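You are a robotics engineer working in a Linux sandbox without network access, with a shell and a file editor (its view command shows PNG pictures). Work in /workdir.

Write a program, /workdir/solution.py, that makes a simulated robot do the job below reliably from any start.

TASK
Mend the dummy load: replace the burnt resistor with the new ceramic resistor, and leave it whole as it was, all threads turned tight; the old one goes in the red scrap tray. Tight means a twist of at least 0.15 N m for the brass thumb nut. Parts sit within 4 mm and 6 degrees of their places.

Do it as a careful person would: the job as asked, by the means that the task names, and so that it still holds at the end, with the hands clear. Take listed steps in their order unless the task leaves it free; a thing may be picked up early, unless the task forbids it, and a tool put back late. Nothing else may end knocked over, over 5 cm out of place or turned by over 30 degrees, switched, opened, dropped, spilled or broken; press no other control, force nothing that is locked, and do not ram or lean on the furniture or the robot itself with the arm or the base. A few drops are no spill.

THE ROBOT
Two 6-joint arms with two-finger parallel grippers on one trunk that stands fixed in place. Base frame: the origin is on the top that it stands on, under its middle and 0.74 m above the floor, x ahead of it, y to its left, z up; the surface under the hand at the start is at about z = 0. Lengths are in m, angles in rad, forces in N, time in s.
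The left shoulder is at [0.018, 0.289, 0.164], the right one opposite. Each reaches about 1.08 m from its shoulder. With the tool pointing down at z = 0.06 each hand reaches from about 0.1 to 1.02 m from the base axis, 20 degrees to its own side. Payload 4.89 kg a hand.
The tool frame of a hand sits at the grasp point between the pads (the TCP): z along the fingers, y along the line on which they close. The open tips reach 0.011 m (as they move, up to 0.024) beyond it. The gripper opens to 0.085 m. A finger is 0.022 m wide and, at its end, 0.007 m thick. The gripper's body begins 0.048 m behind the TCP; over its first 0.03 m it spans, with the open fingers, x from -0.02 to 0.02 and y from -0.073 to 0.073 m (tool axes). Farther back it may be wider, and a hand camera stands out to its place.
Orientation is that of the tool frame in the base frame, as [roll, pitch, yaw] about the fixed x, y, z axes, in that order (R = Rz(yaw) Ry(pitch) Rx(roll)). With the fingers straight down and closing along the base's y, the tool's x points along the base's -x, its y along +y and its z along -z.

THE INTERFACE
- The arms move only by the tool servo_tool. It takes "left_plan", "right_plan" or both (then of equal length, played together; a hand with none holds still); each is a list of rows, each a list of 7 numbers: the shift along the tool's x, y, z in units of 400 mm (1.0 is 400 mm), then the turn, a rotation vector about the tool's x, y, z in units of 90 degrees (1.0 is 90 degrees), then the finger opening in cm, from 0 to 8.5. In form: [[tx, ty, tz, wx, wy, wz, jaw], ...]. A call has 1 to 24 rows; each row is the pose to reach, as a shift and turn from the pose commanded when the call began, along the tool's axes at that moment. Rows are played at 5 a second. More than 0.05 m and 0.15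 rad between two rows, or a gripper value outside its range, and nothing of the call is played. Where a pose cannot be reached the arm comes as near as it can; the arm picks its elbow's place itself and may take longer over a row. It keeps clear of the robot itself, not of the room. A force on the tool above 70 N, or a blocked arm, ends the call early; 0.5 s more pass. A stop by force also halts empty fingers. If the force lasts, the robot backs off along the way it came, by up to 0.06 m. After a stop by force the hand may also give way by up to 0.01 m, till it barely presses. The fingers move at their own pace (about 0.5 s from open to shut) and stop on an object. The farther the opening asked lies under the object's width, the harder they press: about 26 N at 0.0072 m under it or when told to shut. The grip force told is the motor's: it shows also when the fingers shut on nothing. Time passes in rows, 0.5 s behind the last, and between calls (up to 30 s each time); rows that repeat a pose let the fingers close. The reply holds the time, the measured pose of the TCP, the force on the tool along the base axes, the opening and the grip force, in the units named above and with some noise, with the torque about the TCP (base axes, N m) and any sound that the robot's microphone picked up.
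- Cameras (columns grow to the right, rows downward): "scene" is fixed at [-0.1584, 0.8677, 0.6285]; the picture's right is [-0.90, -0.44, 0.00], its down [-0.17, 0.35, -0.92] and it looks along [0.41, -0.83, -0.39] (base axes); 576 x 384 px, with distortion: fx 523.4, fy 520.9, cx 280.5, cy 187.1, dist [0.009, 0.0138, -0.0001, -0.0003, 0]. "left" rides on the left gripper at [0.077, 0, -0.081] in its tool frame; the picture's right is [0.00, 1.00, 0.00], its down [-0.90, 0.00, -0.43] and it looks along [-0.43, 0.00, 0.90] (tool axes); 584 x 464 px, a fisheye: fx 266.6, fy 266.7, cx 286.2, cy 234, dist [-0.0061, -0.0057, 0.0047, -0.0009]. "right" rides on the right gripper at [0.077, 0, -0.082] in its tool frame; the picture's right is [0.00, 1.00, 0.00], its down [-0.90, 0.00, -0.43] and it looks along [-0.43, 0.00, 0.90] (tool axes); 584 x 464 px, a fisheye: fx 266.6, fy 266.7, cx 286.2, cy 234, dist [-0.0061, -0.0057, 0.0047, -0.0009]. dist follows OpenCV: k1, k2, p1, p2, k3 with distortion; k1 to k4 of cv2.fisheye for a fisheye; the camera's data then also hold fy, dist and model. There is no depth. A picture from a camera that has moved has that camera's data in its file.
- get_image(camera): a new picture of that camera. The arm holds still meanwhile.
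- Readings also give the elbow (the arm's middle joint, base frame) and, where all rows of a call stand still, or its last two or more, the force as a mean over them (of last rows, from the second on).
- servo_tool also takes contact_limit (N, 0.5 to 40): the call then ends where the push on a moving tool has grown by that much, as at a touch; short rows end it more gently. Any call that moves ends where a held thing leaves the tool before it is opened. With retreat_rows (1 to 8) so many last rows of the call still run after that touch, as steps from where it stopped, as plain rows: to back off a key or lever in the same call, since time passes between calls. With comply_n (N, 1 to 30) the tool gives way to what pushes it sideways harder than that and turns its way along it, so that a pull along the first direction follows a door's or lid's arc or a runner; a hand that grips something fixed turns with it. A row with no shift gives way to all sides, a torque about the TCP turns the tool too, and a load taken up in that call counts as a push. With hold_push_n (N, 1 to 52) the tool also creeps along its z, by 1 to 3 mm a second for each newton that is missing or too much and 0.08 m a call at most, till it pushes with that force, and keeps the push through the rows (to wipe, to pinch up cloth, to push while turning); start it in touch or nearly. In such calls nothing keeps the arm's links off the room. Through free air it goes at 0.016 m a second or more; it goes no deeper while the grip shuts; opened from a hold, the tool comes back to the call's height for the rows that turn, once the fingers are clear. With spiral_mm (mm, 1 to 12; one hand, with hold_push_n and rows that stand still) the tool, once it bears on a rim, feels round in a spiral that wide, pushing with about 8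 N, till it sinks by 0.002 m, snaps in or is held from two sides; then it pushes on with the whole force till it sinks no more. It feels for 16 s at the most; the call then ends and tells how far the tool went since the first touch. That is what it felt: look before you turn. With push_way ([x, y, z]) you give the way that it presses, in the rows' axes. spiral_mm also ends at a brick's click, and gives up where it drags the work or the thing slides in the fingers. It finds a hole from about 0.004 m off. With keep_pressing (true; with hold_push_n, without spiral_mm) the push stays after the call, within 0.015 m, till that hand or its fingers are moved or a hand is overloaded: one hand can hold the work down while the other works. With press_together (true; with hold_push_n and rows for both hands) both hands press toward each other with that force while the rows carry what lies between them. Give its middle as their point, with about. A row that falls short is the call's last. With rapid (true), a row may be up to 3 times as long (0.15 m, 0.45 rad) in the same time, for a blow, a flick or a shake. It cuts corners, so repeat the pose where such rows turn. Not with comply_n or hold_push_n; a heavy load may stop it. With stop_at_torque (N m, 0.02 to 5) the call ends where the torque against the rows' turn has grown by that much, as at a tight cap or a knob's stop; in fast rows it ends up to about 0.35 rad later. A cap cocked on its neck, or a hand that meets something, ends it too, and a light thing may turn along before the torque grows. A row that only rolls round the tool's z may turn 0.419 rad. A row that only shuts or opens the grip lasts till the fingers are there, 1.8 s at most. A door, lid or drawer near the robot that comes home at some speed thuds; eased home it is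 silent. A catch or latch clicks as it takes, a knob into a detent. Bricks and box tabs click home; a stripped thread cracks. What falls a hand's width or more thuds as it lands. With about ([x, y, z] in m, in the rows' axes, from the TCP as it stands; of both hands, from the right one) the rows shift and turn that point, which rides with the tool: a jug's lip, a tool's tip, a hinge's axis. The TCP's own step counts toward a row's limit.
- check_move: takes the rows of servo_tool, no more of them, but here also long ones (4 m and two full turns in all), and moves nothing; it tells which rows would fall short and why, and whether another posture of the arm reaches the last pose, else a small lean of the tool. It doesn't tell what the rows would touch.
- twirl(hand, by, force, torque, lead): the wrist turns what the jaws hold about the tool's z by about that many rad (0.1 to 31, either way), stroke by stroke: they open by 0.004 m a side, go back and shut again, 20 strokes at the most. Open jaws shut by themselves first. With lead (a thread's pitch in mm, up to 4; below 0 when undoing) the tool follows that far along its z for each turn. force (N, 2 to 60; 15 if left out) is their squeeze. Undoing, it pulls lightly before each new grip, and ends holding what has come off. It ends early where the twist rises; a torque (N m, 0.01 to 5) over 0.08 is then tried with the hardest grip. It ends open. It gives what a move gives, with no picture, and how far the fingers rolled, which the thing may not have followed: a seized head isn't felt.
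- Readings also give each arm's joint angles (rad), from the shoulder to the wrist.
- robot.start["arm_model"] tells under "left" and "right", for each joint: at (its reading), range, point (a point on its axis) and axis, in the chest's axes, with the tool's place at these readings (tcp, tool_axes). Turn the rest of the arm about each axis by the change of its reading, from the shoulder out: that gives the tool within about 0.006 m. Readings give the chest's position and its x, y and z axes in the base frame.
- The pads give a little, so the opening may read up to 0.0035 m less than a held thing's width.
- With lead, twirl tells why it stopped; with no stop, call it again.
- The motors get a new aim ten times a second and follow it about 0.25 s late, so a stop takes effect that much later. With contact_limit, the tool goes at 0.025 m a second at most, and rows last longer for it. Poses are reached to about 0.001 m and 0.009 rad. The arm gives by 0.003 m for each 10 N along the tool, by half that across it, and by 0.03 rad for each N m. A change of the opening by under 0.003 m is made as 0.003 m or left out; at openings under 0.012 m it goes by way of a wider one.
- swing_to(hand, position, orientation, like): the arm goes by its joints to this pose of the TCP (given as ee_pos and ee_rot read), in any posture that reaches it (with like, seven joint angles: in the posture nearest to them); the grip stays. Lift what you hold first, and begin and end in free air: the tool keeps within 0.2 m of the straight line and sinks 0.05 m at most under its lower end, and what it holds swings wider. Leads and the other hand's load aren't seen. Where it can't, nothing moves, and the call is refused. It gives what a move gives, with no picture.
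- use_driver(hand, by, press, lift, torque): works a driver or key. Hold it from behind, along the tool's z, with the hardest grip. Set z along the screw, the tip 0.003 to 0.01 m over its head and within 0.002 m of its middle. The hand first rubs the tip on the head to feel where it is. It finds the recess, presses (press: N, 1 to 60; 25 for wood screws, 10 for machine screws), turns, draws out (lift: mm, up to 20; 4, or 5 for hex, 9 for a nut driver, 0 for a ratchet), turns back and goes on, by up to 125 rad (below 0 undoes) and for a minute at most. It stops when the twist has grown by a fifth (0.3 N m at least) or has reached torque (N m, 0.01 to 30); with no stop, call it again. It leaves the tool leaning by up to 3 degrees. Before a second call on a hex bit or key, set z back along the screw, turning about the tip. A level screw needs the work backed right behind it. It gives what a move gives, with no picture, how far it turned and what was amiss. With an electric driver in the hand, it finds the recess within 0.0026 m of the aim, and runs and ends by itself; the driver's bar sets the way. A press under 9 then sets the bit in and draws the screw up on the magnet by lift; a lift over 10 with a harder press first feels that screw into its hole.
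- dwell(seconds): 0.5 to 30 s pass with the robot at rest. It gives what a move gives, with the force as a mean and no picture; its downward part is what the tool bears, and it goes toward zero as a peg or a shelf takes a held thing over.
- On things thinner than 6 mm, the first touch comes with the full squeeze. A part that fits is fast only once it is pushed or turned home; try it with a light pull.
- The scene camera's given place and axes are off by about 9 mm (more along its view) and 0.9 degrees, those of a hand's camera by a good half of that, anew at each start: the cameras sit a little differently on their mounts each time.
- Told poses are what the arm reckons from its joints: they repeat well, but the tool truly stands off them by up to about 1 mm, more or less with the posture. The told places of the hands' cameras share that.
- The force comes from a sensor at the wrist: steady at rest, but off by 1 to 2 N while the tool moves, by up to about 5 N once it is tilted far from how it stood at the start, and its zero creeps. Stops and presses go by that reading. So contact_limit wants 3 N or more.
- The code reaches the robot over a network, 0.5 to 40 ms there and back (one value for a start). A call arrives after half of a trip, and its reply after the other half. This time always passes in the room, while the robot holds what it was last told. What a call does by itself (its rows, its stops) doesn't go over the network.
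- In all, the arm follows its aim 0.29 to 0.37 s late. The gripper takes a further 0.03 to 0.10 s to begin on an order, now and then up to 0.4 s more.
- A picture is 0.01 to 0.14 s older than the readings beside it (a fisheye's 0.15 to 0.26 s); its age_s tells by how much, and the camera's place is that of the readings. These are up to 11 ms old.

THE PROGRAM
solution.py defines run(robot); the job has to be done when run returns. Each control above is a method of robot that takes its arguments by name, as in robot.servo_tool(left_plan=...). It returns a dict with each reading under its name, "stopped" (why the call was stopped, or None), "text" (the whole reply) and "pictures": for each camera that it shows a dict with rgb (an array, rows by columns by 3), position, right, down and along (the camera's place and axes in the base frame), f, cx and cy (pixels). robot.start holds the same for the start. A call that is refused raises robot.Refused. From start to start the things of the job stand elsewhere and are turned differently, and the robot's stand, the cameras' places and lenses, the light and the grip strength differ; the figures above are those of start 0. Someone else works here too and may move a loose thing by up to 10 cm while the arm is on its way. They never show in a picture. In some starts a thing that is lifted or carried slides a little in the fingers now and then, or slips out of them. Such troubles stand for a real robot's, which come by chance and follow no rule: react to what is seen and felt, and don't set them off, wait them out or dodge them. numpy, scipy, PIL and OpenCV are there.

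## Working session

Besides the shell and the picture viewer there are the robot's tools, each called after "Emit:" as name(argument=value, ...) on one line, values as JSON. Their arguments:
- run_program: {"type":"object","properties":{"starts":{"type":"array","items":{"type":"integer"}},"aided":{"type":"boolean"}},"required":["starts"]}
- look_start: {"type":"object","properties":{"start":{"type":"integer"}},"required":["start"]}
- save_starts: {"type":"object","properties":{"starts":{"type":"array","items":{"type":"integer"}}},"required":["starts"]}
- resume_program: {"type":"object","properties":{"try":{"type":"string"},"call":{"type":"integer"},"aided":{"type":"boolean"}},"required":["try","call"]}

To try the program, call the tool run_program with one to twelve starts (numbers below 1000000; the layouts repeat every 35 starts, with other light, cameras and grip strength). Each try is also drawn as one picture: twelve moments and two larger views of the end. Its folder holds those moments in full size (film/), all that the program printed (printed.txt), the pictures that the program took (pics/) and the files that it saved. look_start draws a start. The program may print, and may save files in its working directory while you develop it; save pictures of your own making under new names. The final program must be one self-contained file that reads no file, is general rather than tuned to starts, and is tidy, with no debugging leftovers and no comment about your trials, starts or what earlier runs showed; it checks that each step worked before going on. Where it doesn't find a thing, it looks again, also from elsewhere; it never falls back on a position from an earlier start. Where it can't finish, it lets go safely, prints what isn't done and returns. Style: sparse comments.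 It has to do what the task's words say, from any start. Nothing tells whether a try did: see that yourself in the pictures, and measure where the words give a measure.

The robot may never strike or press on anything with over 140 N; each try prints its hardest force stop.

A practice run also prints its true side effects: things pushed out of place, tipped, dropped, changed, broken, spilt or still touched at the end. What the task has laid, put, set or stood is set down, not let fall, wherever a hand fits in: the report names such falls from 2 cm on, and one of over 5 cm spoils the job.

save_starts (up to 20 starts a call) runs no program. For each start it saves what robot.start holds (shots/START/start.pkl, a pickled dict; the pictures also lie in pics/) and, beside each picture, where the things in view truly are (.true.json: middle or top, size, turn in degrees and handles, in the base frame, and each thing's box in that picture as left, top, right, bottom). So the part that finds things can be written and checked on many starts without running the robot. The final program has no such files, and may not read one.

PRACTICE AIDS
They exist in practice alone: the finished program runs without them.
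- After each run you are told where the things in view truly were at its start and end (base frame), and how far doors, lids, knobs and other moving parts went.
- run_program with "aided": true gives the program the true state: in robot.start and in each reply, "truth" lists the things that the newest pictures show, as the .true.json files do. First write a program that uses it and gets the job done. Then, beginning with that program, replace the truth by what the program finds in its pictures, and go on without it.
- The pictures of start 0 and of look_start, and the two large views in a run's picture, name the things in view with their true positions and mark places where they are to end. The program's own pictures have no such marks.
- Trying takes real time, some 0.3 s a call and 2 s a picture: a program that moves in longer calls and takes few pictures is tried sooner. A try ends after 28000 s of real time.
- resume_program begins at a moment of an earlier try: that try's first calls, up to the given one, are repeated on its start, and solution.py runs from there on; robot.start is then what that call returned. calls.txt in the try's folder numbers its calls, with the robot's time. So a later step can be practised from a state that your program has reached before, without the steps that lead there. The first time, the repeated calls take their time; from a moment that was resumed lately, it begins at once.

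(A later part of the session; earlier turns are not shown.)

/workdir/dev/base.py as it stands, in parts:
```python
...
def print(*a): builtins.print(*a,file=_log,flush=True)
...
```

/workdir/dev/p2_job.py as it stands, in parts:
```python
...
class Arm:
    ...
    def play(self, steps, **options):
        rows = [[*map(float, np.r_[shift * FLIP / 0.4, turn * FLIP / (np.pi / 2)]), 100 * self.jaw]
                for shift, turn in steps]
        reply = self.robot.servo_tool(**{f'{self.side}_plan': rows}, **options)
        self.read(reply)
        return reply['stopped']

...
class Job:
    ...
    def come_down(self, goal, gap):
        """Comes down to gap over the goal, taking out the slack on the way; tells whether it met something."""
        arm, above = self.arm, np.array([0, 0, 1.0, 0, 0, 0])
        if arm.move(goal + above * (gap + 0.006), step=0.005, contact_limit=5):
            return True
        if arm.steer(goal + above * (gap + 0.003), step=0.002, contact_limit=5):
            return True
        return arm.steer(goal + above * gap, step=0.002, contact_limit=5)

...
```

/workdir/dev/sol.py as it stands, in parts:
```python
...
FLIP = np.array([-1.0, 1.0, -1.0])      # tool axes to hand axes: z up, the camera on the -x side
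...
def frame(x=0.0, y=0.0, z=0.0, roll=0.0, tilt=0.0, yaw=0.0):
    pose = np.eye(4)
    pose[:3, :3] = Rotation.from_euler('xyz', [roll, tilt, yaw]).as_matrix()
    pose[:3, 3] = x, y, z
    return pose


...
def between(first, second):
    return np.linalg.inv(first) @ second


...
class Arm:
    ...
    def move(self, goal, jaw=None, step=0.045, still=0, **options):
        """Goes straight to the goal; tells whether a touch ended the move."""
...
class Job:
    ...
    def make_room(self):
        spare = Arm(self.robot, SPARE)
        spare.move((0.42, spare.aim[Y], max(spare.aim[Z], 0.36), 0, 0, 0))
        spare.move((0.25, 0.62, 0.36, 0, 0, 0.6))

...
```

```bash
cd /workdir; grep -v '^PIC' runs/014_start0/log.txt | sed -n '1,60p' | cut -c1-210 | sed 's/servo_tool/s/; s/contact_limit/cl/'; for s in 0 14 21; do echo; grep -v '^PIC' runs/014_start$s/log.txt | grep -B7 -m1 EXC | cut -c1-330; done
```

```text
NOTE STEP making room t=0 call=0 
  . 1 t=2 s   [ 551.  -351.7  284.5] [-3.141, 0.0, 3.142] F [0.2, -0.3, 0.0] M [0.06, 0.04, 0.0] op 0.0852 0.1 j7 -0.136 
  . 2 t=5 s   [ 551.1 -351.6  284.5] [-3.141, 0.0, 3.142] F [0.3, -0.2, -0.2] M [0.03, 0.04, 0.0] op 0.0852 0.1 j7 -0.136 
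NOTE STEP finding the load t=5 call=2 
  . 3 t=8 s 11  [369.5  79.7 300.4] [-3.138, 0.0, -3.141] F [0.2, -0.2, 0.5] M [0.04, 0.03, -0.01] op 0.0852 0.1 j7 0.787 
  . 4 t=8 dwell  {'seconds': 0.5} [369.4  79.6 300.4] [3.141, 0.0, 3.141] F [0.0, -0.3, 0.7] M [0.04, -0.01, 0.0] op 0.0852 0.1 j7 0.785 
  . 6 t=11 s 4  [377.7  34.1 167.8] [3.138, -0.349, -3.138] F [-1.4, -0.4, -0.5] M [0.04, -0.14, -0.01] op 0.0852 0.1 j7 0.592 
  . 7 t=12 dwell  {'seconds': 0.5} [377.5  34.2 168.1] [3.136, -0.349, -3.138] F [-1.1, -0.4, -0.2] M [0.03, -0.11, -0.01] op 0.0852 0.1 j7 0.592 
  . 9 t=13 s 3  [387.7  34.6 137.4] [3.138, -0.005, -3.138] F [-0.2, -0.2, 0.8] M [0.02, -0.02, 0.01] op 0.0852 0.0 j7 0.698 
  . 10 t=14 dwell  {'seconds': 0.5} [387.6  34.6 137.5] [3.138, -0.003, -3.138] F [-0.6, -0.1, 0.6] M [0.0, -0.07, 0.01] op 0.0852 0.0 j7 0.698 
  . 12 t=16 s 4  [327.3  34.6 137.9] [3.14, 0.45, 3.14] F [0.9, -1.1, 0.7] M [0.14, 0.17, 0.05] op 0.0852 0.1 j7 0.897 
  . 13 t=17 dwell  {'seconds': 0.5} [327.3  34.6 137.6] [3.142, 0.448, 3.14] F [1.5, -1.0, 0.9] M [0.13, 0.24, 0.05] op 0.0852 0.0 j7 0.897 
  . 15 t=20 s 12  [296.7  34.3 137.8] [3.138, 0.218, -1.501] F [0.7, -0.2, -0.1] M [0.04, 0.11, 0.01] op 0.0852 0.0 j7 -0.888 
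  . 16 t=23 s 11  [268.   34.5 137.2] [3.141, 0.004, -0.002] F [0.2, -0.1, 0.1] M [0.02, 0.03, -0.02] op 0.0852 0.1 j7 -2.271 
  . 17 t=24 dwell  {'seconds': 0.5} [267.8  34.4 137.3] [3.141, 0.004, 0.0] F [0.7, -0.2, -0.1] M [0.04, 0.11, -0.02] op 0.0852 0.0 j7 -2.272 
  . 19 t=27 s 12  [327.8  34.4 137.5] [3.14, 0.002, -1.573] F [-0.2, -0.2, 0.2] M [0.02, -0.02, -0.01] op 0.0852 0.0 j7 -0.789 
  . 20 t=28 dwell  {'seconds': 0.5} [327.8  34.4 137.5] [3.14, 0.002, -1.571] F [-0.6, -0.2, -0.1] M [0.02, -0.08, -0.01] op 0.0852 0.0 j7 -0.791 
  . 22 t=29 s 2  [327.4 105.1 137.5] [3.14, -0.002, -1.571] F [-0.2, -0.8, 0.0] M [0.13, -0.01, -0.02] op 0.0852 0.2 j7 -0.702 
  . 23 t=30 dwell  {'seconds': 0.5} [327.5 104.8 137.8] [3.14, 0.002, -1.571] F [-0.1, -0.9, 0.0] M [0.13, 0.01, -0.02] op 0.0852 0.2 j7 -0.702 
  fit 240 [329.4  29.4  72.    0.    0.   90.2] -> [329.5  29.1  71.8   0.    0.   90. ] 1.0 ('off', array([-7.6,  3.5, -3.2,  0.5,  0.8,  0.6]))
NOTE STEP undoing the first nut t=30 call=24 
  . 25 t=34 s 12  [369.1  28.9 300.2] [3.141, 0.004, 3.141] F [-0.5, -0.1, -0.3] M [0.01, -0.05, -0.02] op 0.0852 0.1 j7 0.721 
  . 26 t=35 dwell  {'seconds': 0.5} [369.1  29.1 300.1] [3.141, 0.004, 3.141] F [0.0, 0.2, -0.4] M [-0.02, 0.01, -0.02] op 0.0852 0.0 j7 0.721 
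  . 28 t=40 s 12  [329.7  41.7 135.6] [-3.14, -0.002, -1.571] F [-0.4, 0.0, 0.6] M [0.0, -0.03, 0.01] op 0.0852 0.1 j7 -0.78 
  . 29 t=41 dwell  {'seconds': 0.5} [329.6  41.9 135.5] [3.14, -0.004, -1.571] F [-0.1, 0.0, 0.5] M [0.01, 0.0, 0.0] op 0.0852 0.0 j7 -0.78 
  fit 66 [328.9 -35.8  85.8   0.    0.   90. ] -> [329.7 -35.   85.8   0.    0.   90. ] 1.0 
  . 31 t=44 s 14  [329.5   2.  135. ] [3.136, -0.002, 2.81] F [0.0, -0.2, 0.9] M [0.02, 0.01, -0.01] op 0.034 0.0 j7 1.061 
  . 32 t=48 s 13  [329.5 -35.8 135.1] [-3.14, -0.002, 1.046] F [-0.2, 0.3, -0.1] M [-0.05, -0.01, -0.02] op 0.034 0.1 j7 2.765 
  . 33 t=50 s 7 {'cl': 5} [329.8 -35.2 104. ] [-3.14, 0.0, 1.047] F [0.0, 0.0, 0.2] M [0.0, -0.01, 0.0] op 0.034 0.0 j7 2.765 
  . 34 t=51 s 2 {'cl': 5} [329.6 -35.2 101.1] [-3.14, -0.002, 1.047] F [-0.1, 0.1, 0.0] M [-0.01, 0.0, 0.0] op 0.034 0.1 j7 2.765 
  . 35 t=52 s 2 {'cl': 5} [329.8 -35.2  98. ] [-3.14, 0.0, 1.047] F [0.1, -0.2, 0.3] M [0.02, 0.02, 0.01] op 0.034 0.0 j7 2.765 
  . 36 t=53 s 2  [329.2 -35.3  98.1] [3.138, 0.004, 1.039] F [0.5, -1.3, 1.3] M [-0.01, 0.02, -0.04] op 0.0244 25.8 j7 2.775 
  . 37 t=57 s 14  [328.8 -34.5  99.2] [-3.14, -0.002, 0.417] F [-1.8, 2.3, -0.4] M [0.05, -0.06, -0.04] op 0.024 26.4 j7 -2.887 
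  . 38 t=58 s 2  [329.1 -35.   99. ] [-3.14, -0.002, 0.417] F [-0.3, -0.5, -0.3] M [0.08, -0.05, -0.01] op 0.034 0.1 j7 -2.889 
  . 39 t=61 s 15  [329.8 -35.6  98.9] [3.138, 0.004, 0.923] F [-0.1, -0.4, -0.4] M [0.06, 0.01, -0.01] op 0.034 0.0 j7 2.892 
  . 40 t=62 s 1  [329.2 -34.4  98.8] [-3.138, 0.0, 0.925] F [-0.2, -0.2, -0.1] M [0.03, -0.03, -0.02] op 0.034 0.2 j7 2.889 
  . 41 t=63 s 1  [329.7 -35.3  98.7] [-3.138, 0.0, 0.925] F [0.1, 0.2, 0.0] M [-0.02, 0.02, -0.02] op 0.034 0.0 j7 2.885 
  . 42 t=64 s 1  [329.6 -35.3  98.6] [3.133, -0.005, 0.924] F [-0.1, 0.0, -0.4] M [-0.01, -0.01, -0.02] op 0.034 0.0 j7 2.892 
  . 43 t=65 s 2  [329.5 -34.7  99. ] [3.136, -0.004, 0.925] F [-3.4, -0.4, 1.4] M [0.03, 0.1, -0.03] op 0.024 25.3 j7 2.89 
  . 44 t=69 s 15  [329.4 -34.7  99.8] [3.141, -0.005, 0.414] F [-1.9, 2.4, 2.8] M [-0.03, 0.04, -0.04] op 0.024 25.6 j7 -2.883 
  . 45 t=71 s 2  [329.4 -34.7  99.7] [3.141, -0.005, 0.417] F [0.1, 0.0, 0.2] M [0.0, 0.03, -0.02] op 0.034 0.2 j7 -2.885 
  . 46 t=74 s 15  [330.4 -35.2  98.9] [3.136, 0.0, 0.925] F [0.1, 0.0, -0.5] M [-0.01, 0.02, -0.02] op 0.034 0.1 j7 2.889 
  . 47 t=75 s 1  [329.  -34.6  99.7] [3.137, 0.0, 0.929] F [-0.2, -1.1, -0.2] M [0.18, -0.02, -0.01] op 0.034 0.2 j7 2.889 
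  . 48 t=76 s 1  [330.2 -35.4  99.7] [-3.138, -0.004, 0.929] F [-0.1, 0.2, -0.4] M [-0.03, 0.0, -0.02] op 0.034 0.0 j7 2.882 
  . 49 t=77 s 1  [330.  -34.7  99.7] [3.136, 0.0, 0.918] F [0.0, -0.2, -0.4] M [0.04, 0.0, -0.01] op 0.034 0.1 j7 2.897 
  . 50 t=78 s 2  [329.9 -34.6  99.7] [3.136, 0.0, 0.918] F [-0.1, 0.2, 0.0] M [0.02, 0.03, -0.01] op 0.0244 25.9 j7 2.897 
  . 51 t=82 s 15  [329.9 -34.5 100.6] [3.14, 0.0, 0.412] F [-0.3, 0.0, -0.2] M [0.01, -0.03, -0.04] op 0.0244 26.2 j7 -2.882 
  . 52 t=83 s 2  [329.9 -34.5 100.5] [3.14, 0.0, 0.414] F [-0.5, 0.1, -0.3] M [0.0, -0.06, 0.0] op 0.0343 0.1 j7 -2.882 
  . 53 t=87 s 15  [329.9 -34.5 100.3] [-3.138, 0.004, 0.937] F [0.0, -0.4, -0.5] M [0.08, 0.01, -0.02] op 0.0343 0.1 j7 2.875 
  . 54 t=88 s 1  [329.4 -35.5 100.3] [-3.141, -0.005, 0.939] F [-0.1, 0.4, -0.4] M [-0.04, 0.01, 0.01] op 0.0343 0.1 j7 2.873 
  . 55 t=89 s 1  [330.  -35.1 101.4] [3.133, 0.0, 0.939] F [-0.6, 0.1, -0.7] M [0.0, -0.07, -0.01] op 0.0343 0.0 j7 2.878 
  . 56 t=90 s 1  [330.2 -35.  100.3] [-3.138, 0.004, 0.93] F [-0.7, 0.2, -0.1] M [-0.04, -0.08, 0.0] op 0.0343 0.0 j7 2.882 
  . 57 t=91 s 2  [329.7 -34.7 100.4] [-3.138, 0.004, 0.93] F [-0.6, 0.1, 0.2] M [0.02, 0.0, 0.01] op 0.0248 25.3 j7 2.882 
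  . 58 t=95 s 15  [329.4 -34.4 101.3] [3.14, 0.007, 0.412] F [-0.2, 0.1, 0.4] M [-0.03, -0.02, -0.05] op 0.0248 25.9 j7 -2.882 
  . 59 t=96 s 2  [329.5 -34.5 101.3] [-3.134, 0.007, 0.412] F [-0.4, -0.1, -0.2] M [0.02, -0.02, -0.02] op 0.034 0.0 j7 -2.885 
  . 60 t=100 s 15  [329.7 -34.4 101.2] [-3.138, 0.0, 0.928] F [0.1, -0.1, -0.6] M [-0.01, 0.04, -0.01] op 0.034 0.0 j7 2.883 
  . 61 t=100 s 1  [329.2 -35.8 101.1] [-3.138, 0.0, 0.93] F [0.1, 0.1, -0.2] M [-0.02, 0.05, -0.01] op 0.034 0.1 j7 2.88 
  . 62 t=101 s 1  [329.5 -34.7 102.4] [3.136, 0.005, 0.93] F [-0.2, -0.2, 0.3] M [0.03, -0.02, -0.01] op 0.034 0.1 j7 2.887 
  . 63 t=102 s 1  [330.2 -35.2 100.9] [-3.138, 0.0, 0.93] F [-0.1, 0.0, 0.1] M [-0.02, 0.01, -0.01] op 0.034 0.0 j7 2.88 
  . 64 t=104 s 2  [329.6 -34.8 101.2] [-3.136, 0.0, 0.922] F [-1.9, 1.3, -0.3] M [0.05, 0.06, 0.0] op 0.0248 25.4 j7 2.889 

  . 232 t=372 dwell  {'seconds': 0.5} [344.2  70.6 130.1] [-3.137, 0.0, -1.567] F [-0.7, 0.3, 0.2] M [-0.03, -0.07, 0.0] op 0.03 0.0 j7 -0.764 
  fit 192 [328.9  28.3   9.8   0.    0.   90.2] -> [328.9  28.2   9.8   0.    0.   90.1] 1.0 
NOTE lights [np.float32(49.00113), np.float32(135.94798), np.float32(134.5069)] t=372 call=233 
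  . 234 t=373 servo_tool 3  [344.9 -44.4 130.1] [-3.137, 0.003, -1.568] F [-0.4, -0.8, 0.4] M [0.11, -0.02, -0.01] op 0.052 0.0 j7 -0.941 
  . 235 t=376 servo_tool 12 {'contact_limit': 5} [345.2 -44.2  72.1] [-3.136, 0.0, -1.567] F [-1.2, -0.6, 0.1] M [0.11, -0.15, 0.01] op 0.052 0.1 j7 -0.939 
  . 236 t=380 servo_tool 20 {'contact_limit': 5} [336.4 -26.9  73.1] [3.138, 0.002, -1.566] F [-0.9, -1.7, 0.6] M [0.13, -0.1, 0.01] op 0.052 0.3 j7 -0.902 stopped in row 13 (right hand): the force on the tool changed by as much as was asked; the commanded pose now lies on the row's line, as far along as the tool got
  . 237 t=381 servo_tool 3  [336.4 -27.2  92.8] [3.14, 0.002, -1.567] F [-0.6, -0.4, -0.5] M [0.08, -0.07, -0.02] op 0.052 0.1 j7 -0.901 
EXC Setback the fingers met something at the burnt resistor

  . 174 t=283 servo_tool 12  [324.9 211.7 134.9] [-3.136, -0.007, -0.965] F [1.0, -0.2, 1.0] M [0.04, 0.14, 0.01] op 0.034 0.0 j7 -1.196 
  . 175 t=284 dwell  {'seconds': 0.5} [325.  211.8 135. ] [-3.136, -0.006, -0.969] F [0.7, -0.3, 0.9] M [0.03, 0.11, -0.01] op 0.034 0.0 j7 -1.194 
  fit 716 [329.7  79.   72.9   0.    0.   90. ] -> [330.4  78.5  72.9   0.    0.   88.9] 0.59 
  fit 716 [330.4  78.5  72.9   0.    0.   88.9] -> [330.4  78.5  72.9   0.    0.   88.9] 0.59 
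  . 177 t=285 servo_tool 2  [370.1 148.1 134.5] [3.14, 0.0, -0.988] F [0.8, 0.6, 0.4] M [-0.11, 0.1, 0.0] op 0.0719 0.1 j7 -1.292 
  . 178 t=288 servo_tool 12 {'contact_limit': 5} [370.4 148.4  87.6] [3.136, -0.002, -0.988] F [0.7, 0.6, 2.3] M [-0.04, 0.06, 0.01] op 0.0719 0.9 j7 -1.292 stopped in row 12 (right hand): the force on the tool changed by as much as was asked; the commanded pose now lies on the row's line, as far along as the tool got
  . 179 t=290 servo_tool 3  [369.3 147.9 107.1] [3.14, -0.004, -0.988] F [0.5, 0.1, 0.5] M [-0.02, 0.07, 0.0] op 0.0719 0.1 j7 -1.29 
EXC Setback the fingers met something at the hood

  . 238 t=369 dwell  {'seconds': 0.5} [341.7  29.2 123. ] [3.14, -0.002, -1.569] F [0.0, 0.4, -0.1] M [-0.03, 0.0, 0.0] op 0.0299 0.0 j7 -0.817 
  fit 192 [329.8 -22.4  10.5   0.    0.   90. ] -> [329.8 -22.3  10.5   0.    0.   89.9] 1.0 
NOTE lights [np.float32(42.28445), np.float32(134.5454), np.float32(129.15428)] t=369 call=239 
  . 240 t=370 servo_tool 3  [341.9 -85.8 122.4] [3.14, 0.004, -1.569] F [0.3, 0.6, -0.4] M [-0.08, 0.05, 0.01] op 0.052 0.1 j7 -1.016 
  . 241 t=373 servo_tool 12 {'contact_limit': 5} [341.9 -85.7  64.8] [3.14, -0.002, -1.569] F [0.3, -0.5, 0.1] M [0.08, 0.05, 0.0] op 0.052 0.0 j7 -1.014 
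  . 242 t=375 servo_tool 15 {'contact_limit': 5} [338.9 -81.3  66.6] [3.14, -0.002, -1.569] F [0.4, 0.2, 0.0] M [-0.01, 0.05, 0.01] op 0.052 0.0 j7 -1.0 stopped in row 5 (right hand): the force on the tool changed by as much as was asked; the commanded pose now lies on the row's line, as far along as the tool got
  . 243 t=376 servo_tool 3  [339.6 -80.8  86.9] [3.14, -0.002, -1.569] F [0.2, -0.1, -0.3] M [0.04, 0.03, -0.01] op 0.052 0.0 j7 -1.0 
EXC Setback the fingers met something at the burnt resistor
```

```bash
cd /workdir; sed -n '/^  \. 8[0-9] /,$p' runs/014_start14/log.txt | grep -v '^PIC' | awk 'NR<=22 || /stopped/ || /NOTE/' | cut -c1-200 | sed 's/servo_tool/s/; s/contact_limit/cl/' | head -50;  grep -v '^PIC' runs/014_start14/log.txt | tail -32 | head -18| cut -c1-200 | sed 's/servo_tool/s/; s/contact_limit/cl/'
```

```text
  . 80 t=124 s 1  [329.8  15.6 105. ] [3.14, 0.003, 1.012] F [0.1, 0.2, 0.5] M [-0.03, 0.03, 0.01] op 0.034 0.0 j7 2.882 
  . 81 t=126 s 2  [329.4  15.7 105. ] [-3.136, -0.002, 1.01] F [-1.6, 3.5, 0.2] M [-0.04, -0.02, 0.01] op 0.0248 37.4 j7 2.88 
  . 82 t=129 s 15  [329.4  15.1 105.5] [3.14, -0.002, 0.482] F [0.5, 0.4, 0.7] M [-0.05, 0.03, 0.0] op 0.0248 36.6 j7 -2.871 
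  . 83 t=130 dwell  {'seconds': 0.5} [329.4  15.  105.5] [3.14, -0.002, 0.48] F [0.2, 0.7, 0.2] M [-0.08, -0.01, 0.0] op 0.0248 36.9 j7 -2.869 
  . 84 t=132 s 5 {'cl': 5} [329.3  15.1 107.2] [3.14, -0.002, 0.48] F [0.3, 0.3, 0.0] M [-0.06, 0.05, -0.01] op 0.0248 36.9 j7 -2.869 
  . 85 t=134 s 9 {'cl': 5} [329.3  15.2 119.1] [3.14, -0.002, 0.48] F [0.5, 0.0, -0.4] M [0.0, 0.07, 0.0] op 0.0248 36.7 j7 -2.869 
  . 86 t=135 dwell  {'seconds': 0.5} [329.3  15.2 119.1] [3.14, -0.002, 0.48] F [0.5, 0.6, -0.2] M [-0.1, 0.07, -0.01] op 0.0248 36.7 j7 -2.869 
NOTE grasp t=135 call=87 [ -0.   0. -12.   0.   0.   0.]
  . 88 t=136 s 1  [329.3  15.2 136. ] [3.14, -0.002, 0.48] F [0.2, -0.1, -0.1] M [0.01, 0.02, 0.0] op 0.0248 37.0 j7 -2.869 
  . 89 t=140 s 15  [229.6  79.1 135.5] [3.138, 0.004, -1.569] F [0.2, -0.6, -0.3] M [0.09, 0.03, 0.0] op 0.0244 37.0 j7 -0.588 
  . 90 t=141 dwell  {'seconds': 0.5} [229.7  79.1 136.4] [3.138, 0.002, -1.569] F [0.6, 0.1, -0.2] M [-0.02, 0.08, 0.0] op 0.0244 36.8 j7 -0.588 
NOTE over t=141 call=91 [ -0.   0. -12.   0.   0.   0.]
  . 92 t=145 s 18 {'cl': 5} [230.1  78.8  46.8] [3.138, 0.002, -1.569] F [0.7, -0.1, 0.2] M [0.02, 0.09, 0.02] op 0.0244 36.6 j7 -0.588 
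  . 93 t=146 s 2 {'cl': 5} [230.1  78.9  43.7] [-3.133, -0.002, -1.569] F [0.9, 0.2, 0.3] M [-0.03, 0.12, 0.02] op 0.0244 36.6 j7 -0.583 
  . 94 t=147 s 2 {'cl': 5} [228.8  78.8  41.4] [3.138, 0.002, -1.569] F [0.4, 0.3, -0.2] M [-0.04, 0.06, 0.02] op 0.0244 37.0 j7 -0.588 
  . 95 t=148 s 1  [229.9  79.1  40.2] [3.138, 0.002, -1.569] F [0.7, 0.0, 0.0] M [0.02, 0.1, 0.02] op 0.0244 36.8 j7 -0.588 
  . 96 t=149 s 1  [230.   78.9  41.2] [3.142, -0.007, -1.578] F [0.5, 0.3, 0.0] M [-0.04, 0.06, 0.01] op 0.0244 36.7 j7 -0.576 
  . 97 t=150 s 1  [230.   78.9  41.1] [3.138, 0.002, -1.569] F [0.4, 0.3, 0.3] M [-0.04, 0.05, 0.01] op 0.0244 36.6 j7 -0.588 
  . 98 t=152 s 8 {'cl': 4} [229.5  78.7  37.1] [3.138, 0.002, -1.569] F [0.5, 0.0, 1.5] M [-0.03, 0.06, 0.0] op 0.0244 36.4 j7 -0.588 stopped in row 8 (right hand): the force on th
  . 99 t=153 s 2  [229.5  78.7  37.1] [3.138, 0.002, -1.569] F [0.6, -0.3, 0.7] M [0.04, 0.09, 0.01] op 0.0343 0.1 j7 -0.588 
NOTE STEP undoing the second nut t=153 call=99 
  . 100 t=154 s 4  [229.3  78.5 136.5] [3.14, 0.004, -1.569] F [0.7, 0.0, -0.3] M [0.0, 0.09, 0.0] op 0.0343 0.1 j7 -0.588 
NOTE grasp t=262 call=163 [  0.   0. -12.   0.   0.   0.]
NOTE over t=267 call=167 [  0.   0. -12.   0.   0.   0.]
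  . 168 t=272 s 18 {'cl': 5} [256.9 133.9  47.7] [-3.136, -0.002, -0.967] F [0.3, 0.2, 0.6] M [0.0, 0.12, 0.01] op 0.0244 36.4 j7 -1.175 stopped in row 18 (right hand): the force o
NOTE STEP taking the hood off t=273 call=169 
  . 178 t=288 s 12 {'cl': 5} [370.4 148.4  87.6] [3.136, -0.002, -0.988] F [0.7, 0.6, 2.3] M [-0.04, 0.06, 0.01] op 0.0719 0.9 j7 -1.292 stopped in row 12 (right hand): the force o
  . 170 t=275 s 4  [257.1 133.4 135. ] [-3.136, -0.002, -0.967] F [0.5, -0.3, 0.3] M [0.01, 0.07, 0.0] op 0.034 0.1 j7 -1.175 
  . 171 t=278 s 12  [401.6 170.7 300.2] [-3.14, 0.003, -2.541] F [0.5, -0.1, 0.5] M [0.0, 0.08, 0.0] op 0.034 0.1 j7 0.25 
  . 172 t=279 dwell  {'seconds': 0.5} [401.5 170.7 300.1] [-3.138, 0.004, -2.54] F [0.5, -0.1, 0.7] M [0.01, 0.07, -0.01] op 0.034 0.1 j7 0.248 
  . 174 t=283 s 12  [324.9 211.7 134.9] [-3.136, -0.007, -0.965] F [1.0, -0.2, 1.0] M [0.04, 0.14, 0.01] op 0.034 0.0 j7 -1.196 
  . 175 t=284 dwell  {'seconds': 0.5} [325.  211.8 135. ] [-3.136, -0.006, -0.969] F [0.7, -0.3, 0.9] M [0.03, 0.11, -0.01] op 0.034 0.0 j7 -1.194 
  fit 716 [329.7  79.   72.9   0.    0.   90. ] -> [330.4  78.5  72.9   0.    0.   88.9] 0.59 
  fit 716 [330.4  78.5  72.9   0.    0.   88.9] -> [330.4  78.5  72.9   0.    0.   88.9] 0.59 
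  . 177 t=285 s 2  [370.1 148.1 134.5] [3.14, 0.0, -0.988] F [0.8, 0.6, 0.4] M [-0.11, 0.1, 0.0] op 0.0719 0.1 j7 -1.292 
  . 178 t=288 s 12 {'cl': 5} [370.4 148.4  87.6] [3.136, -0.002, -0.988] F [0.7, 0.6, 2.3] M [-0.04, 0.06, 0.01] op 0.0719 0.9 j7 -1.292 stopped in row 12 (right hand): the force o
  . 179 t=290 s 3  [369.3 147.9 107.1] [3.14, -0.004, -0.988] F [0.5, 0.1, 0.5] M [-0.02, 0.07, 0.0] op 0.0719 0.1 j7 -1.29 
EXC Setback the fingers met something at the hood
Traceback (most recent call last):
  File "solution.py", line 880, in run
    try: _run(spy)
         ~~~~^^^^^
  File "solution.py", line 841, in run
    step()
    ~~~~^^
```

```bash
cd /workdir; f(){ grep -v '^PIC' runs/014_start$1/log.txt | sed -n "/^  \. $2 /,/^  \. $3 /p" | cut -c1-290 | sed 's/servo_tool/s/; s/contact_limit/cl/; s/(right hand): the force.*//'; }; f 14 158 169; echo; f 0 205 231; grep -h PIC runs/014_start14/log.txt | tail -4 | cut -c1-400
```

```text
  . 158 t=256 s 15  [329.4 142.6 105.4] [-3.135, 0.004, 0.641] F [-3.1, 1.8, 0.6] M [0.06, 0.16, 0.0] op 0.0244 36.7 j7 -2.876 
  . 159 t=257 dwell  {'seconds': 0.5} [329.3 142.4 105.7] [-3.136, -0.005, 0.641] F [-0.2, -0.1, 0.8] M [0.04, 0.08, 0.0] op 0.0244 36.8 j7 -2.876 
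  . 160 t=259 s 5 {'cl': 5} [329.3 142.3 107.3] [-3.136, -0.005, 0.641] F [0.9, -0.2, 0.2] M [0.03, 0.14, 0.0] op 0.0244 36.9 j7 -2.875 
  . 161 t=261 s 9 {'cl': 5} [330.1 142.5 119.4] [-3.136, -0.005, 0.641] F [0.6, -0.2, 0.0] M [0.02, 0.09, 0.0] op 0.0244 36.6 j7 -2.876 
  . 162 t=262 dwell  {'seconds': 0.5} [330.1 142.5 119.5] [-3.136, -0.005, 0.641] F [0.9, -0.3, 0.1] M [0.03, 0.12, -0.01] op 0.0244 36.6 j7 -2.876 
NOTE grasp t=262 call=163 [  0.   0. -12.   0.   0.   0.]
  . 164 t=263 s 1  [329.9 142.3 136.2] [-3.136, -0.005, 0.641] F [0.9, 0.0, 0.5] M [-0.01, 0.13, -0.01] op 0.0244 37.7 j7 -2.876 
  . 165 t=266 s 16  [257.3 134.3 136.4] [-3.136, -0.002, -0.967] F [0.8, 0.2, 0.4] M [-0.04, 0.12, 0.0] op 0.0244 36.6 j7 -1.175 
  . 166 t=267 dwell  {'seconds': 0.5} [257.4 134.3 136.4] [-3.138, -0.002, -0.967] F [0.5, 0.0, 0.6] M [0.0, 0.08, 0.01] op 0.0244 36.4 j7 -1.175 
NOTE over t=267 call=167 [  0.   0. -12.   0.   0.   0.]
  . 168 t=272 s 18 {'cl': 5} [256.9 133.9  47.7] [-3.136, -0.002, -0.967] F [0.3, 0.2, 0.6] M [0.0, 0.12, 0.01] op 0.0244 36.4 j7 -1.175 stopped in row 18 
  . 169 t=273 s 2  [255.3 133.7  48. ] [-3.138, 0.0, -0.966] F [-4.6, -0.8, 1.2] M [-0.01, 0.07, 0.03] op 0.0337 0.0 j7 -1.175 

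  . 205 t=335 dwell  {'seconds': 0.5} [329.3 104.3 134.6] [-3.141, 0.002, -1.566] F [-0.7, -0.8, 0.2] M [0.14, -0.09, -0.01] op 0.0725 0.0 j7 -0.71 
  fit 192 [329.3  28.    9.8   0.    0.   90.2] -> [328.9  28.3   9.8   0.    0.   90.2] 0.99 
  fit 370 [328.9  28.3  67.8   0.    0.   90.2] -> [329.4  28.6  67.8   0.    0.   90.1] 0.92 
  . 207 t=337 s 2  [329.9  27.7 134.6] [-3.141, 0.002, -1.566] F [-0.7, 0.4, -0.1] M [-0.04, -0.08, -0.01] op 0.0295 0.1 j7 -0.808 
  . 208 t=339 s 9 {'cl': 5} [329.8  27.8  90.4] [-3.141, 0.002, -1.566] F [-1.1, -0.2, 0.5] M [0.05, -0.14, 0.01] op 0.0295 0.0 j7 -0.808 
  . 209 t=340 s 2 {'cl': 5} [329.2  28.5  88.6] [3.14, 0.0, -1.572] F [-0.6, -0.4, 0.6] M [0.07, -0.06, 0.01] op 0.0295 0.1 j7 -0.799 
  . 210 t=342 s 2 {'cl': 5} [329.2  28.4  84.7] [3.14, 0.0, -1.566] F [-0.7, 0.1, 0.4] M [0.02, -0.09, 0.0] op 0.0295 0.0 j7 -0.806 
  . 211 t=342 s 1  [329.2  28.4  84.8] [3.14, 0.0, -1.566] F [-0.8, -0.1, 0.3] M [0.05, -0.1, 0.0] op 0.0295 0.2 j7 -0.806 
  . 212 t=343 s 1  [330.2  28.9  84.7] [3.14, 0.0, -1.573] F [-1.0, -0.4, 0.5] M [0.07, -0.12, 0.0] op 0.0295 0.2 j7 -0.799 
  . 213 t=344 s 1  [329.   28.   84.9] [-3.135, -0.002, -1.568] F [-0.4, -0.4, 0.1] M [0.07, -0.03, 0.01] op 0.0295 0.1 j7 -0.801 
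  . 214 t=345 s 2  [329.   28.   84.9] [-3.135, -0.002, -1.568] F [-0.9, -0.3, 0.5] M [0.05, -0.08, 0.02] op 0.0161 26.0 j7 -0.801 
  . 215 t=346 dwell  {'seconds': 0.5} [329.   28.   84.9] [-3.135, -0.002, -1.568] F [-0.6, -0.2, 0.4] M [0.05, -0.06, 0.01] op 0.0161 25.8 j7 -0.801 
NOTE grasp t=346 call=216 [  0.6   0.  -17.1   0.   -0.1   0. ]
  . 217 t=349 s 7 {'cl': 5} [329.1  28.6 117.5] [-3.135, -0.002, -1.568] F [-0.6, -0.5, -0.9] M [0.09, -0.05, -0.01] op 0.0161 25.7 j7 -0.799 
  . 218 t=349 s 1  [329.3  28.6 135.1] [-3.135, -0.002, -1.568] F [-1.1, -0.7, -0.7] M [0.12, -0.14, -0.03] op 0.0161 25.8 j7 -0.799 
  . 219 t=351 s 5  [260.3 180.1 134.7] [-3.136, 0.0, -1.567] F [-1.0, -1.5, -0.3] M [0.23, -0.14, -0.01] op 0.0161 25.2 j7 -0.538 
  . 220 t=352 dwell  {'seconds': 0.5} [259.9 181.  134.7] [-3.136, 0.0, -1.567] F [-0.8, -1.1, -0.2] M [0.16, -0.11, -0.01] op 0.0161 25.6 j7 -0.536 
NOTE over t=352 call=221 [  0.6   0.  -17.1   0.   -0.1   0. ]
  . 222 t=356 s 18 {'cl': 5} [260.5 180.5  46. ] [-3.136, 0.0, -1.567] F [-1.2, -0.4, 0.4] M [0.08, -0.15, 0.02] op 0.0161 25.7 j7 -0.538 
  . 223 t=361 s 20 {'cl': 5} [244.4 215.4  43.1] [3.138, -0.005, -1.567] F [-0.8, -0.3, -0.6] M [0.07, -0.12, 0.0] op 0.0161 25.3 j7 -0.49 
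  . 224 t=362 s 2 {'cl': 5} [245.  215.6  40. ] [3.138, -0.005, -1.567] F [-1.0, 0.1, 0.2] M [0.02, -0.13, -0.01] op 0.0161 26.2 j7 -0.49 
  . 225 t=363 s 1  [245.3 214.8  39.9] [-3.136, -0.002, -1.567] F [-1.0, -0.4, -0.7] M [0.07, -0.15, 0.0] op 0.0161 25.9 j7 -0.49 
  . 226 t=364 s 1  [244.1 215.4  39.6] [3.135, 0.003, -1.567] F [-0.7, -0.6, 0.1] M [0.1, -0.1, -0.02] op 0.0161 25.4 j7 -0.492 
  . 227 t=365 s 1  [245.2 215.7  39.5] [-3.136, -0.002, -1.576] F [-0.5, -0.4, 0.1] M [0.06, -0.08, -0.01] op 0.0161 26.2 j7 -0.48 
  . 228 t=367 s 8 {'cl': 4} [245.4 214.9  35.7] [-3.136, 0.0, -1.576] F [-0.8, -0.6, 0.0] M [0.09, -0.09, 0.0] op 0.0161 25.1 j7 -0.482 stopped in row 8 
  . 229 t=368 s 2  [245.4 214.9  35.7] [-3.136, 0.0, -1.576] F [-0.7, -0.1, 0.3] M [0.03, -0.09, 0.0] op 0.03 0.1 j7 -0.482 
NOTE STEP scrapping the burnt resistor t=368 call=229 
  . 230 t=370 s 4  [245.6 214.8 130.1] [-3.136, 0.0, -1.576] F [-1.1, -0.1, -0.9] M [0.01, -0.14, -0.01] op 0.03 0.0 j7 -0.482 
  . 231 t=371 s 4  [344.5  70.2 130.3] [-3.137, 0.004, -1.567] F [-0.6, -0.2, -0.2] M [0.03, -0.06, -0.01] op 0.03 0.1 j7 -0.768 
PIC 14 [('ceramic r', [0.414, 0.134, 0.019], 68.0, 0), ('grey vent', [0.33, 0.079, 0.057], -90.0, 0), ('brass thu', [0.33, 0.143, 0.099], 42.0, 1), ('brass thu', [0.23, 0.079, 0.017], -60.0, 0), ('finned he', [0.329, 0.07, 0.049], -90.0, 0), ('red scrap', [0.255, -0.135, 0.022], -90.0, 0)]
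PIC 15 [('ceramic r', [0.414, 0.134, 0.019], 68.0, 0), ('orange cl', [0.33, 0.079, 0.064], -90.0, 0), ('grey vent', [0.33, 0.079, 0.057], -90.0, 0), ('brass thu', [0.258, 0.134, 0.116], -50.0, 1), ('brass thu', [0.23, 0.079, 0.017], -60.0, 0), ('finned he', [0.329, 0.07, 0.049], -90.0, 0), ('red scrap', [0.255, -0.135, 0.022], -90.0, 0)]
PIC 16 [('ceramic r', [0.414, 0.134, 0.019], 68.0, 0), ('grey vent', [0.331, 0.08, 0.057], -91.0, 0), ('brass thu', [0.256, 0.133, 0.017], -56.0, 0), ('brass thu', [0.23, 0.079, 0.017], -60.0, 0), ('finned he', [0.33, 0.071, 0.049], -91.0, 0), ('red scrap', [0.255, -0.135, 0.022], -90.0, 0)]
PIC 17 [('ceramic r', [0.414, 0.134, 0.019], 68.0, 0), ('orange cl', [0.331, 0.08, 0.064], -91.0, 0), ('grey vent', [0.331, 0.08, 0.057], -91.0, 0), ('brass thu', [0.256, 0.133, 0.017], -56.0, 0), ('brass thu', [0.23, 0.079, 0.017], -60.0, 0), ('finned he', [0.33, 0.071, 0.049], -91.0, 0), ('red scrap', [0.255, -0.135, 0.022], -90.0, 0)]
```

```bash
cd /workdir; sed -n '163,168p' runs/014_start14/calls.txt | cut -c1-600; sed -n '218,221p;229,232p' runs/014_start0/calls.txt | cut -c1-600; ls runs/014_start14 | tr '\n' ' '; grep -v '^PIC' runs/014_start21/log.txt | sed -n "/^  \. 222 /,/^  \. 238 /p" | cut -c1-290 | sed 's/servo_tool/s/; s/contact_limit/cl/; s/(right hand): the force.*//'
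```

```text
163 262.5 s get_image
164 263.3 s servo_tool
165 266.3 s servo_tool
166 267.3 s dwell
167 267.3 s get_image
168 271.9 s servo_tool
218 349.4 s servo_tool
219 351.1 s servo_tool
220 352.1 s dwell
221 352.1 s get_image
229 368.1 s servo_tool
230 369.6 s servo_tool
231 371.1 s servo_tool
232 372.1 s dwell
calls.txt film film.png log.txt p001.pkl p002.pkl p003.pkl p004.pkl p005.pkl p006.pkl p007.pkl p008.pkl p009.pkl p010.pkl p011.pkl p012.pkl p013.pkl p014.pkl p015.pkl p016.pkl p017.pkl pics printed.txt solution.py 
```

View /workdir/runs/014_start14/film.png

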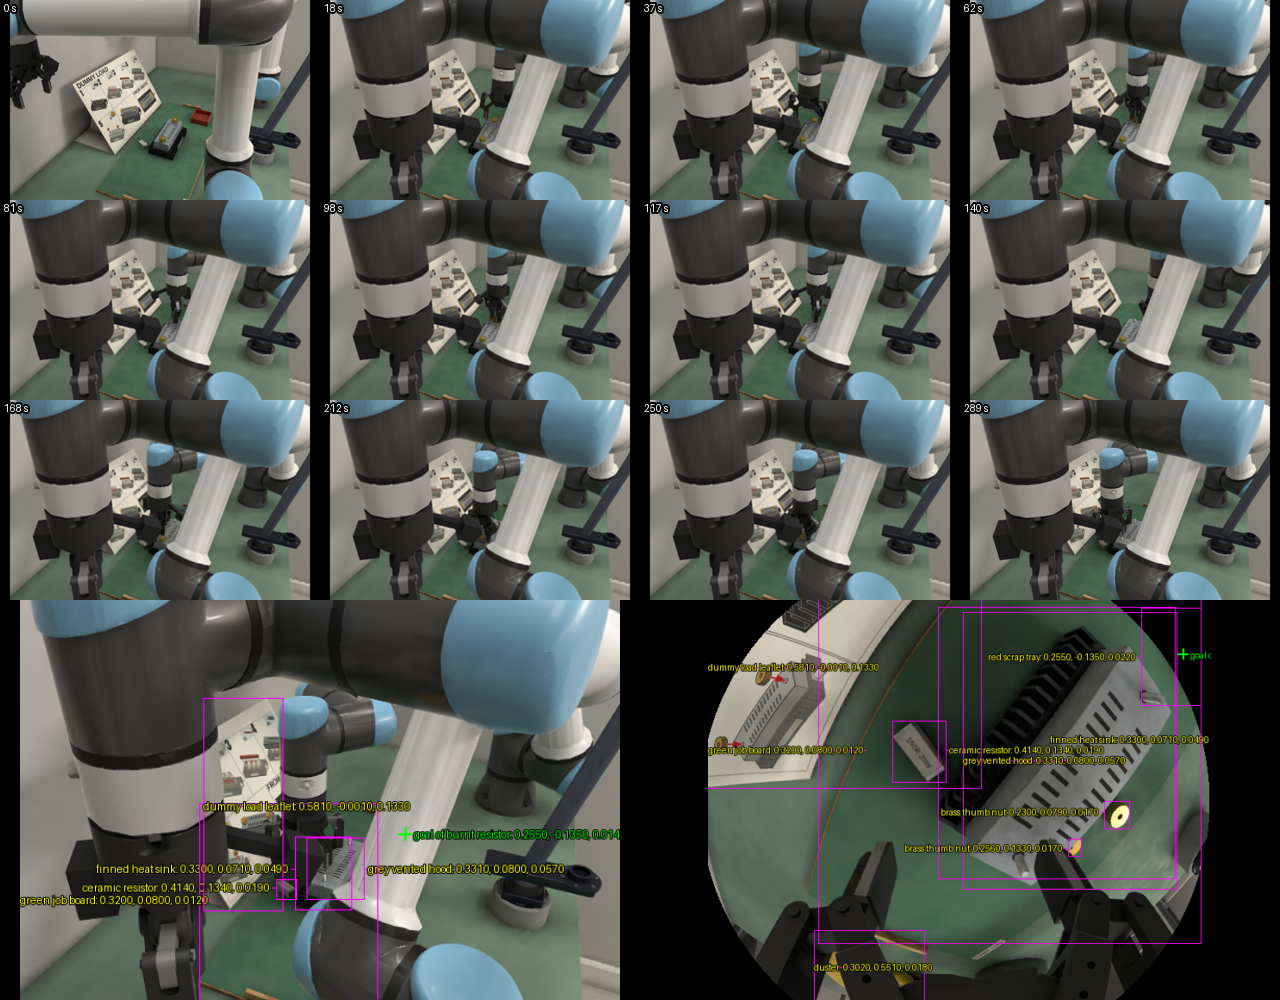

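```bash
cd /workdir/dev; cat > e2.py <<'E'

def run(robot):
    import pickle
    log=open('log.txt','w')
    def L(*a): print(*a,file=log,flush=True)
    job=Job(robot); job.make_room(); arm=job.arm
    arm.move((0.37,0.08,0.3,0,0,np.pi/2)); arm.move((0.37,0.08,0.16,0,0,np.pi/2))
    def rows(goals):
        out=[]
        for g in goals:
            s=between(frame(*arm.aim),frame(*g)); out.append([*map(float,np.r_[s[:3,3]*FLIP/0.4,Rotation.from_matrix(s[:3,:3]).as_rotvec()*FLIP/(np.pi/2)]),5.0])
        return out
    R={}
    for x in np.arange(0.14,0.5,0.04):
        for y in np.arange(-0.3,0.51,0.05):
            r=robot.check_move(right_plan=rows([(x,y,0.135,0,0,np.pi/2),(x,y,0.036,0,0,np.pi/2)]))
            R[round(x,2),round(y,2)]={k:v for k,v in r.items() if k!='pictures'}
    pickle.dump(R,open('reach.pkl','wb'))
    for ax in (0,1,2):
        out=[]
        for d in [1]*15+[-1]*15:
            g=arm.aim.copy(); g[ax]+=d*0.00015; arm.move(g); out.append(np.r_[arm.aim-arm.at]*1000)
        L('axis',ax); L(np.round(np.array(out).T,1).tolist())
    out=[]
    for i in range(10):
        arm.move(arm.aim); out.append(np.r_[arm.aim-arm.at]*1000)
    L('still'); L(np.round(np.array(out).T,1).tolist())
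    r=robot.servo_tool(right_plan=[[0,0,0,0,0,0,5]]); L(r['text'])
    old=arm.read
    arm.read=lambda r:(old(r),L(r['text']))
    arm.move((0.24,0.2,0.135,0,0,np.pi/2)); arm.move((0.18,0.25,0.135,0,0,np.pi/2))
E
cat sol.py e2.py > ../solution.py
```

```text
(no output)
```

Emit:
run_program(starts=[0], aided=true)

```text
start 0: the program ran to its end; ended at 103 s after 260 calls; force stops 0; side effects: none; picture: runs/015_start0/film.png
truly, at the start (base frame, m): ceramic resistor middle [0.438, -0.095, 0.019], turned 76.0 degrees; grey vented hood middle [0.33, 0.03, 0.057], turned -90.0 degrees; brass thumb nut middle [0.33, 0.094, 0.079], turned -90.0 degrees; brass thumb nut middle [0.33, -0.034, 0.079], turned -90.0 degrees; red scrap tray top [0.255, -0.185, 0.014], turned -90.0 degrees; dummy load leaflet middle [0.583, -0.036, 0.133], turned -92.0 degrees; finned heat sink middle [0.329, 0.021, 0.049], turned -90.0 degrees; green job board middle [0.32, 0.03, 0.012], turned -90.0 degrees; red scrap tray middle [0.255, -0.185, 0.022], turned -90.0 degrees
truly, at the end (base frame, m): ceramic resistor middle [0.438, -0.095, 0.019], turned 76.0 degrees; grey vented hood middle [0.33, 0.03, 0.057], turned -90.0 degrees; brass thumb nut middle [0.33, 0.094, 0.079], turned -90.0 degrees; brass thumb nut middle [0.33, -0.034, 0.079], turned -90.0 degrees; red scrap tray top [0.255, -0.185, 0.014], turned -90.0 degrees; finned heat sink middle [0.329, 0.021, 0.049], turned -90.0 degrees; green job board middle [0.32, 0.03, 0.012], turned -90.0 degrees; duster middle [0.302, 0.501, 0.018], its own corners [[0.232, 0.476, 0.001], [0.18, 0.528, 0.007], [0.45, 0.507, 0.001], [0.328, 0.386, 0.001]], 28% lying open; dummy load leaflet middle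 [0.583, -0.036, 0.133], turned -92.0 degrees; red scrap tray middle [0.255, -0.185, 0.022], turned -90.0 degrees
```

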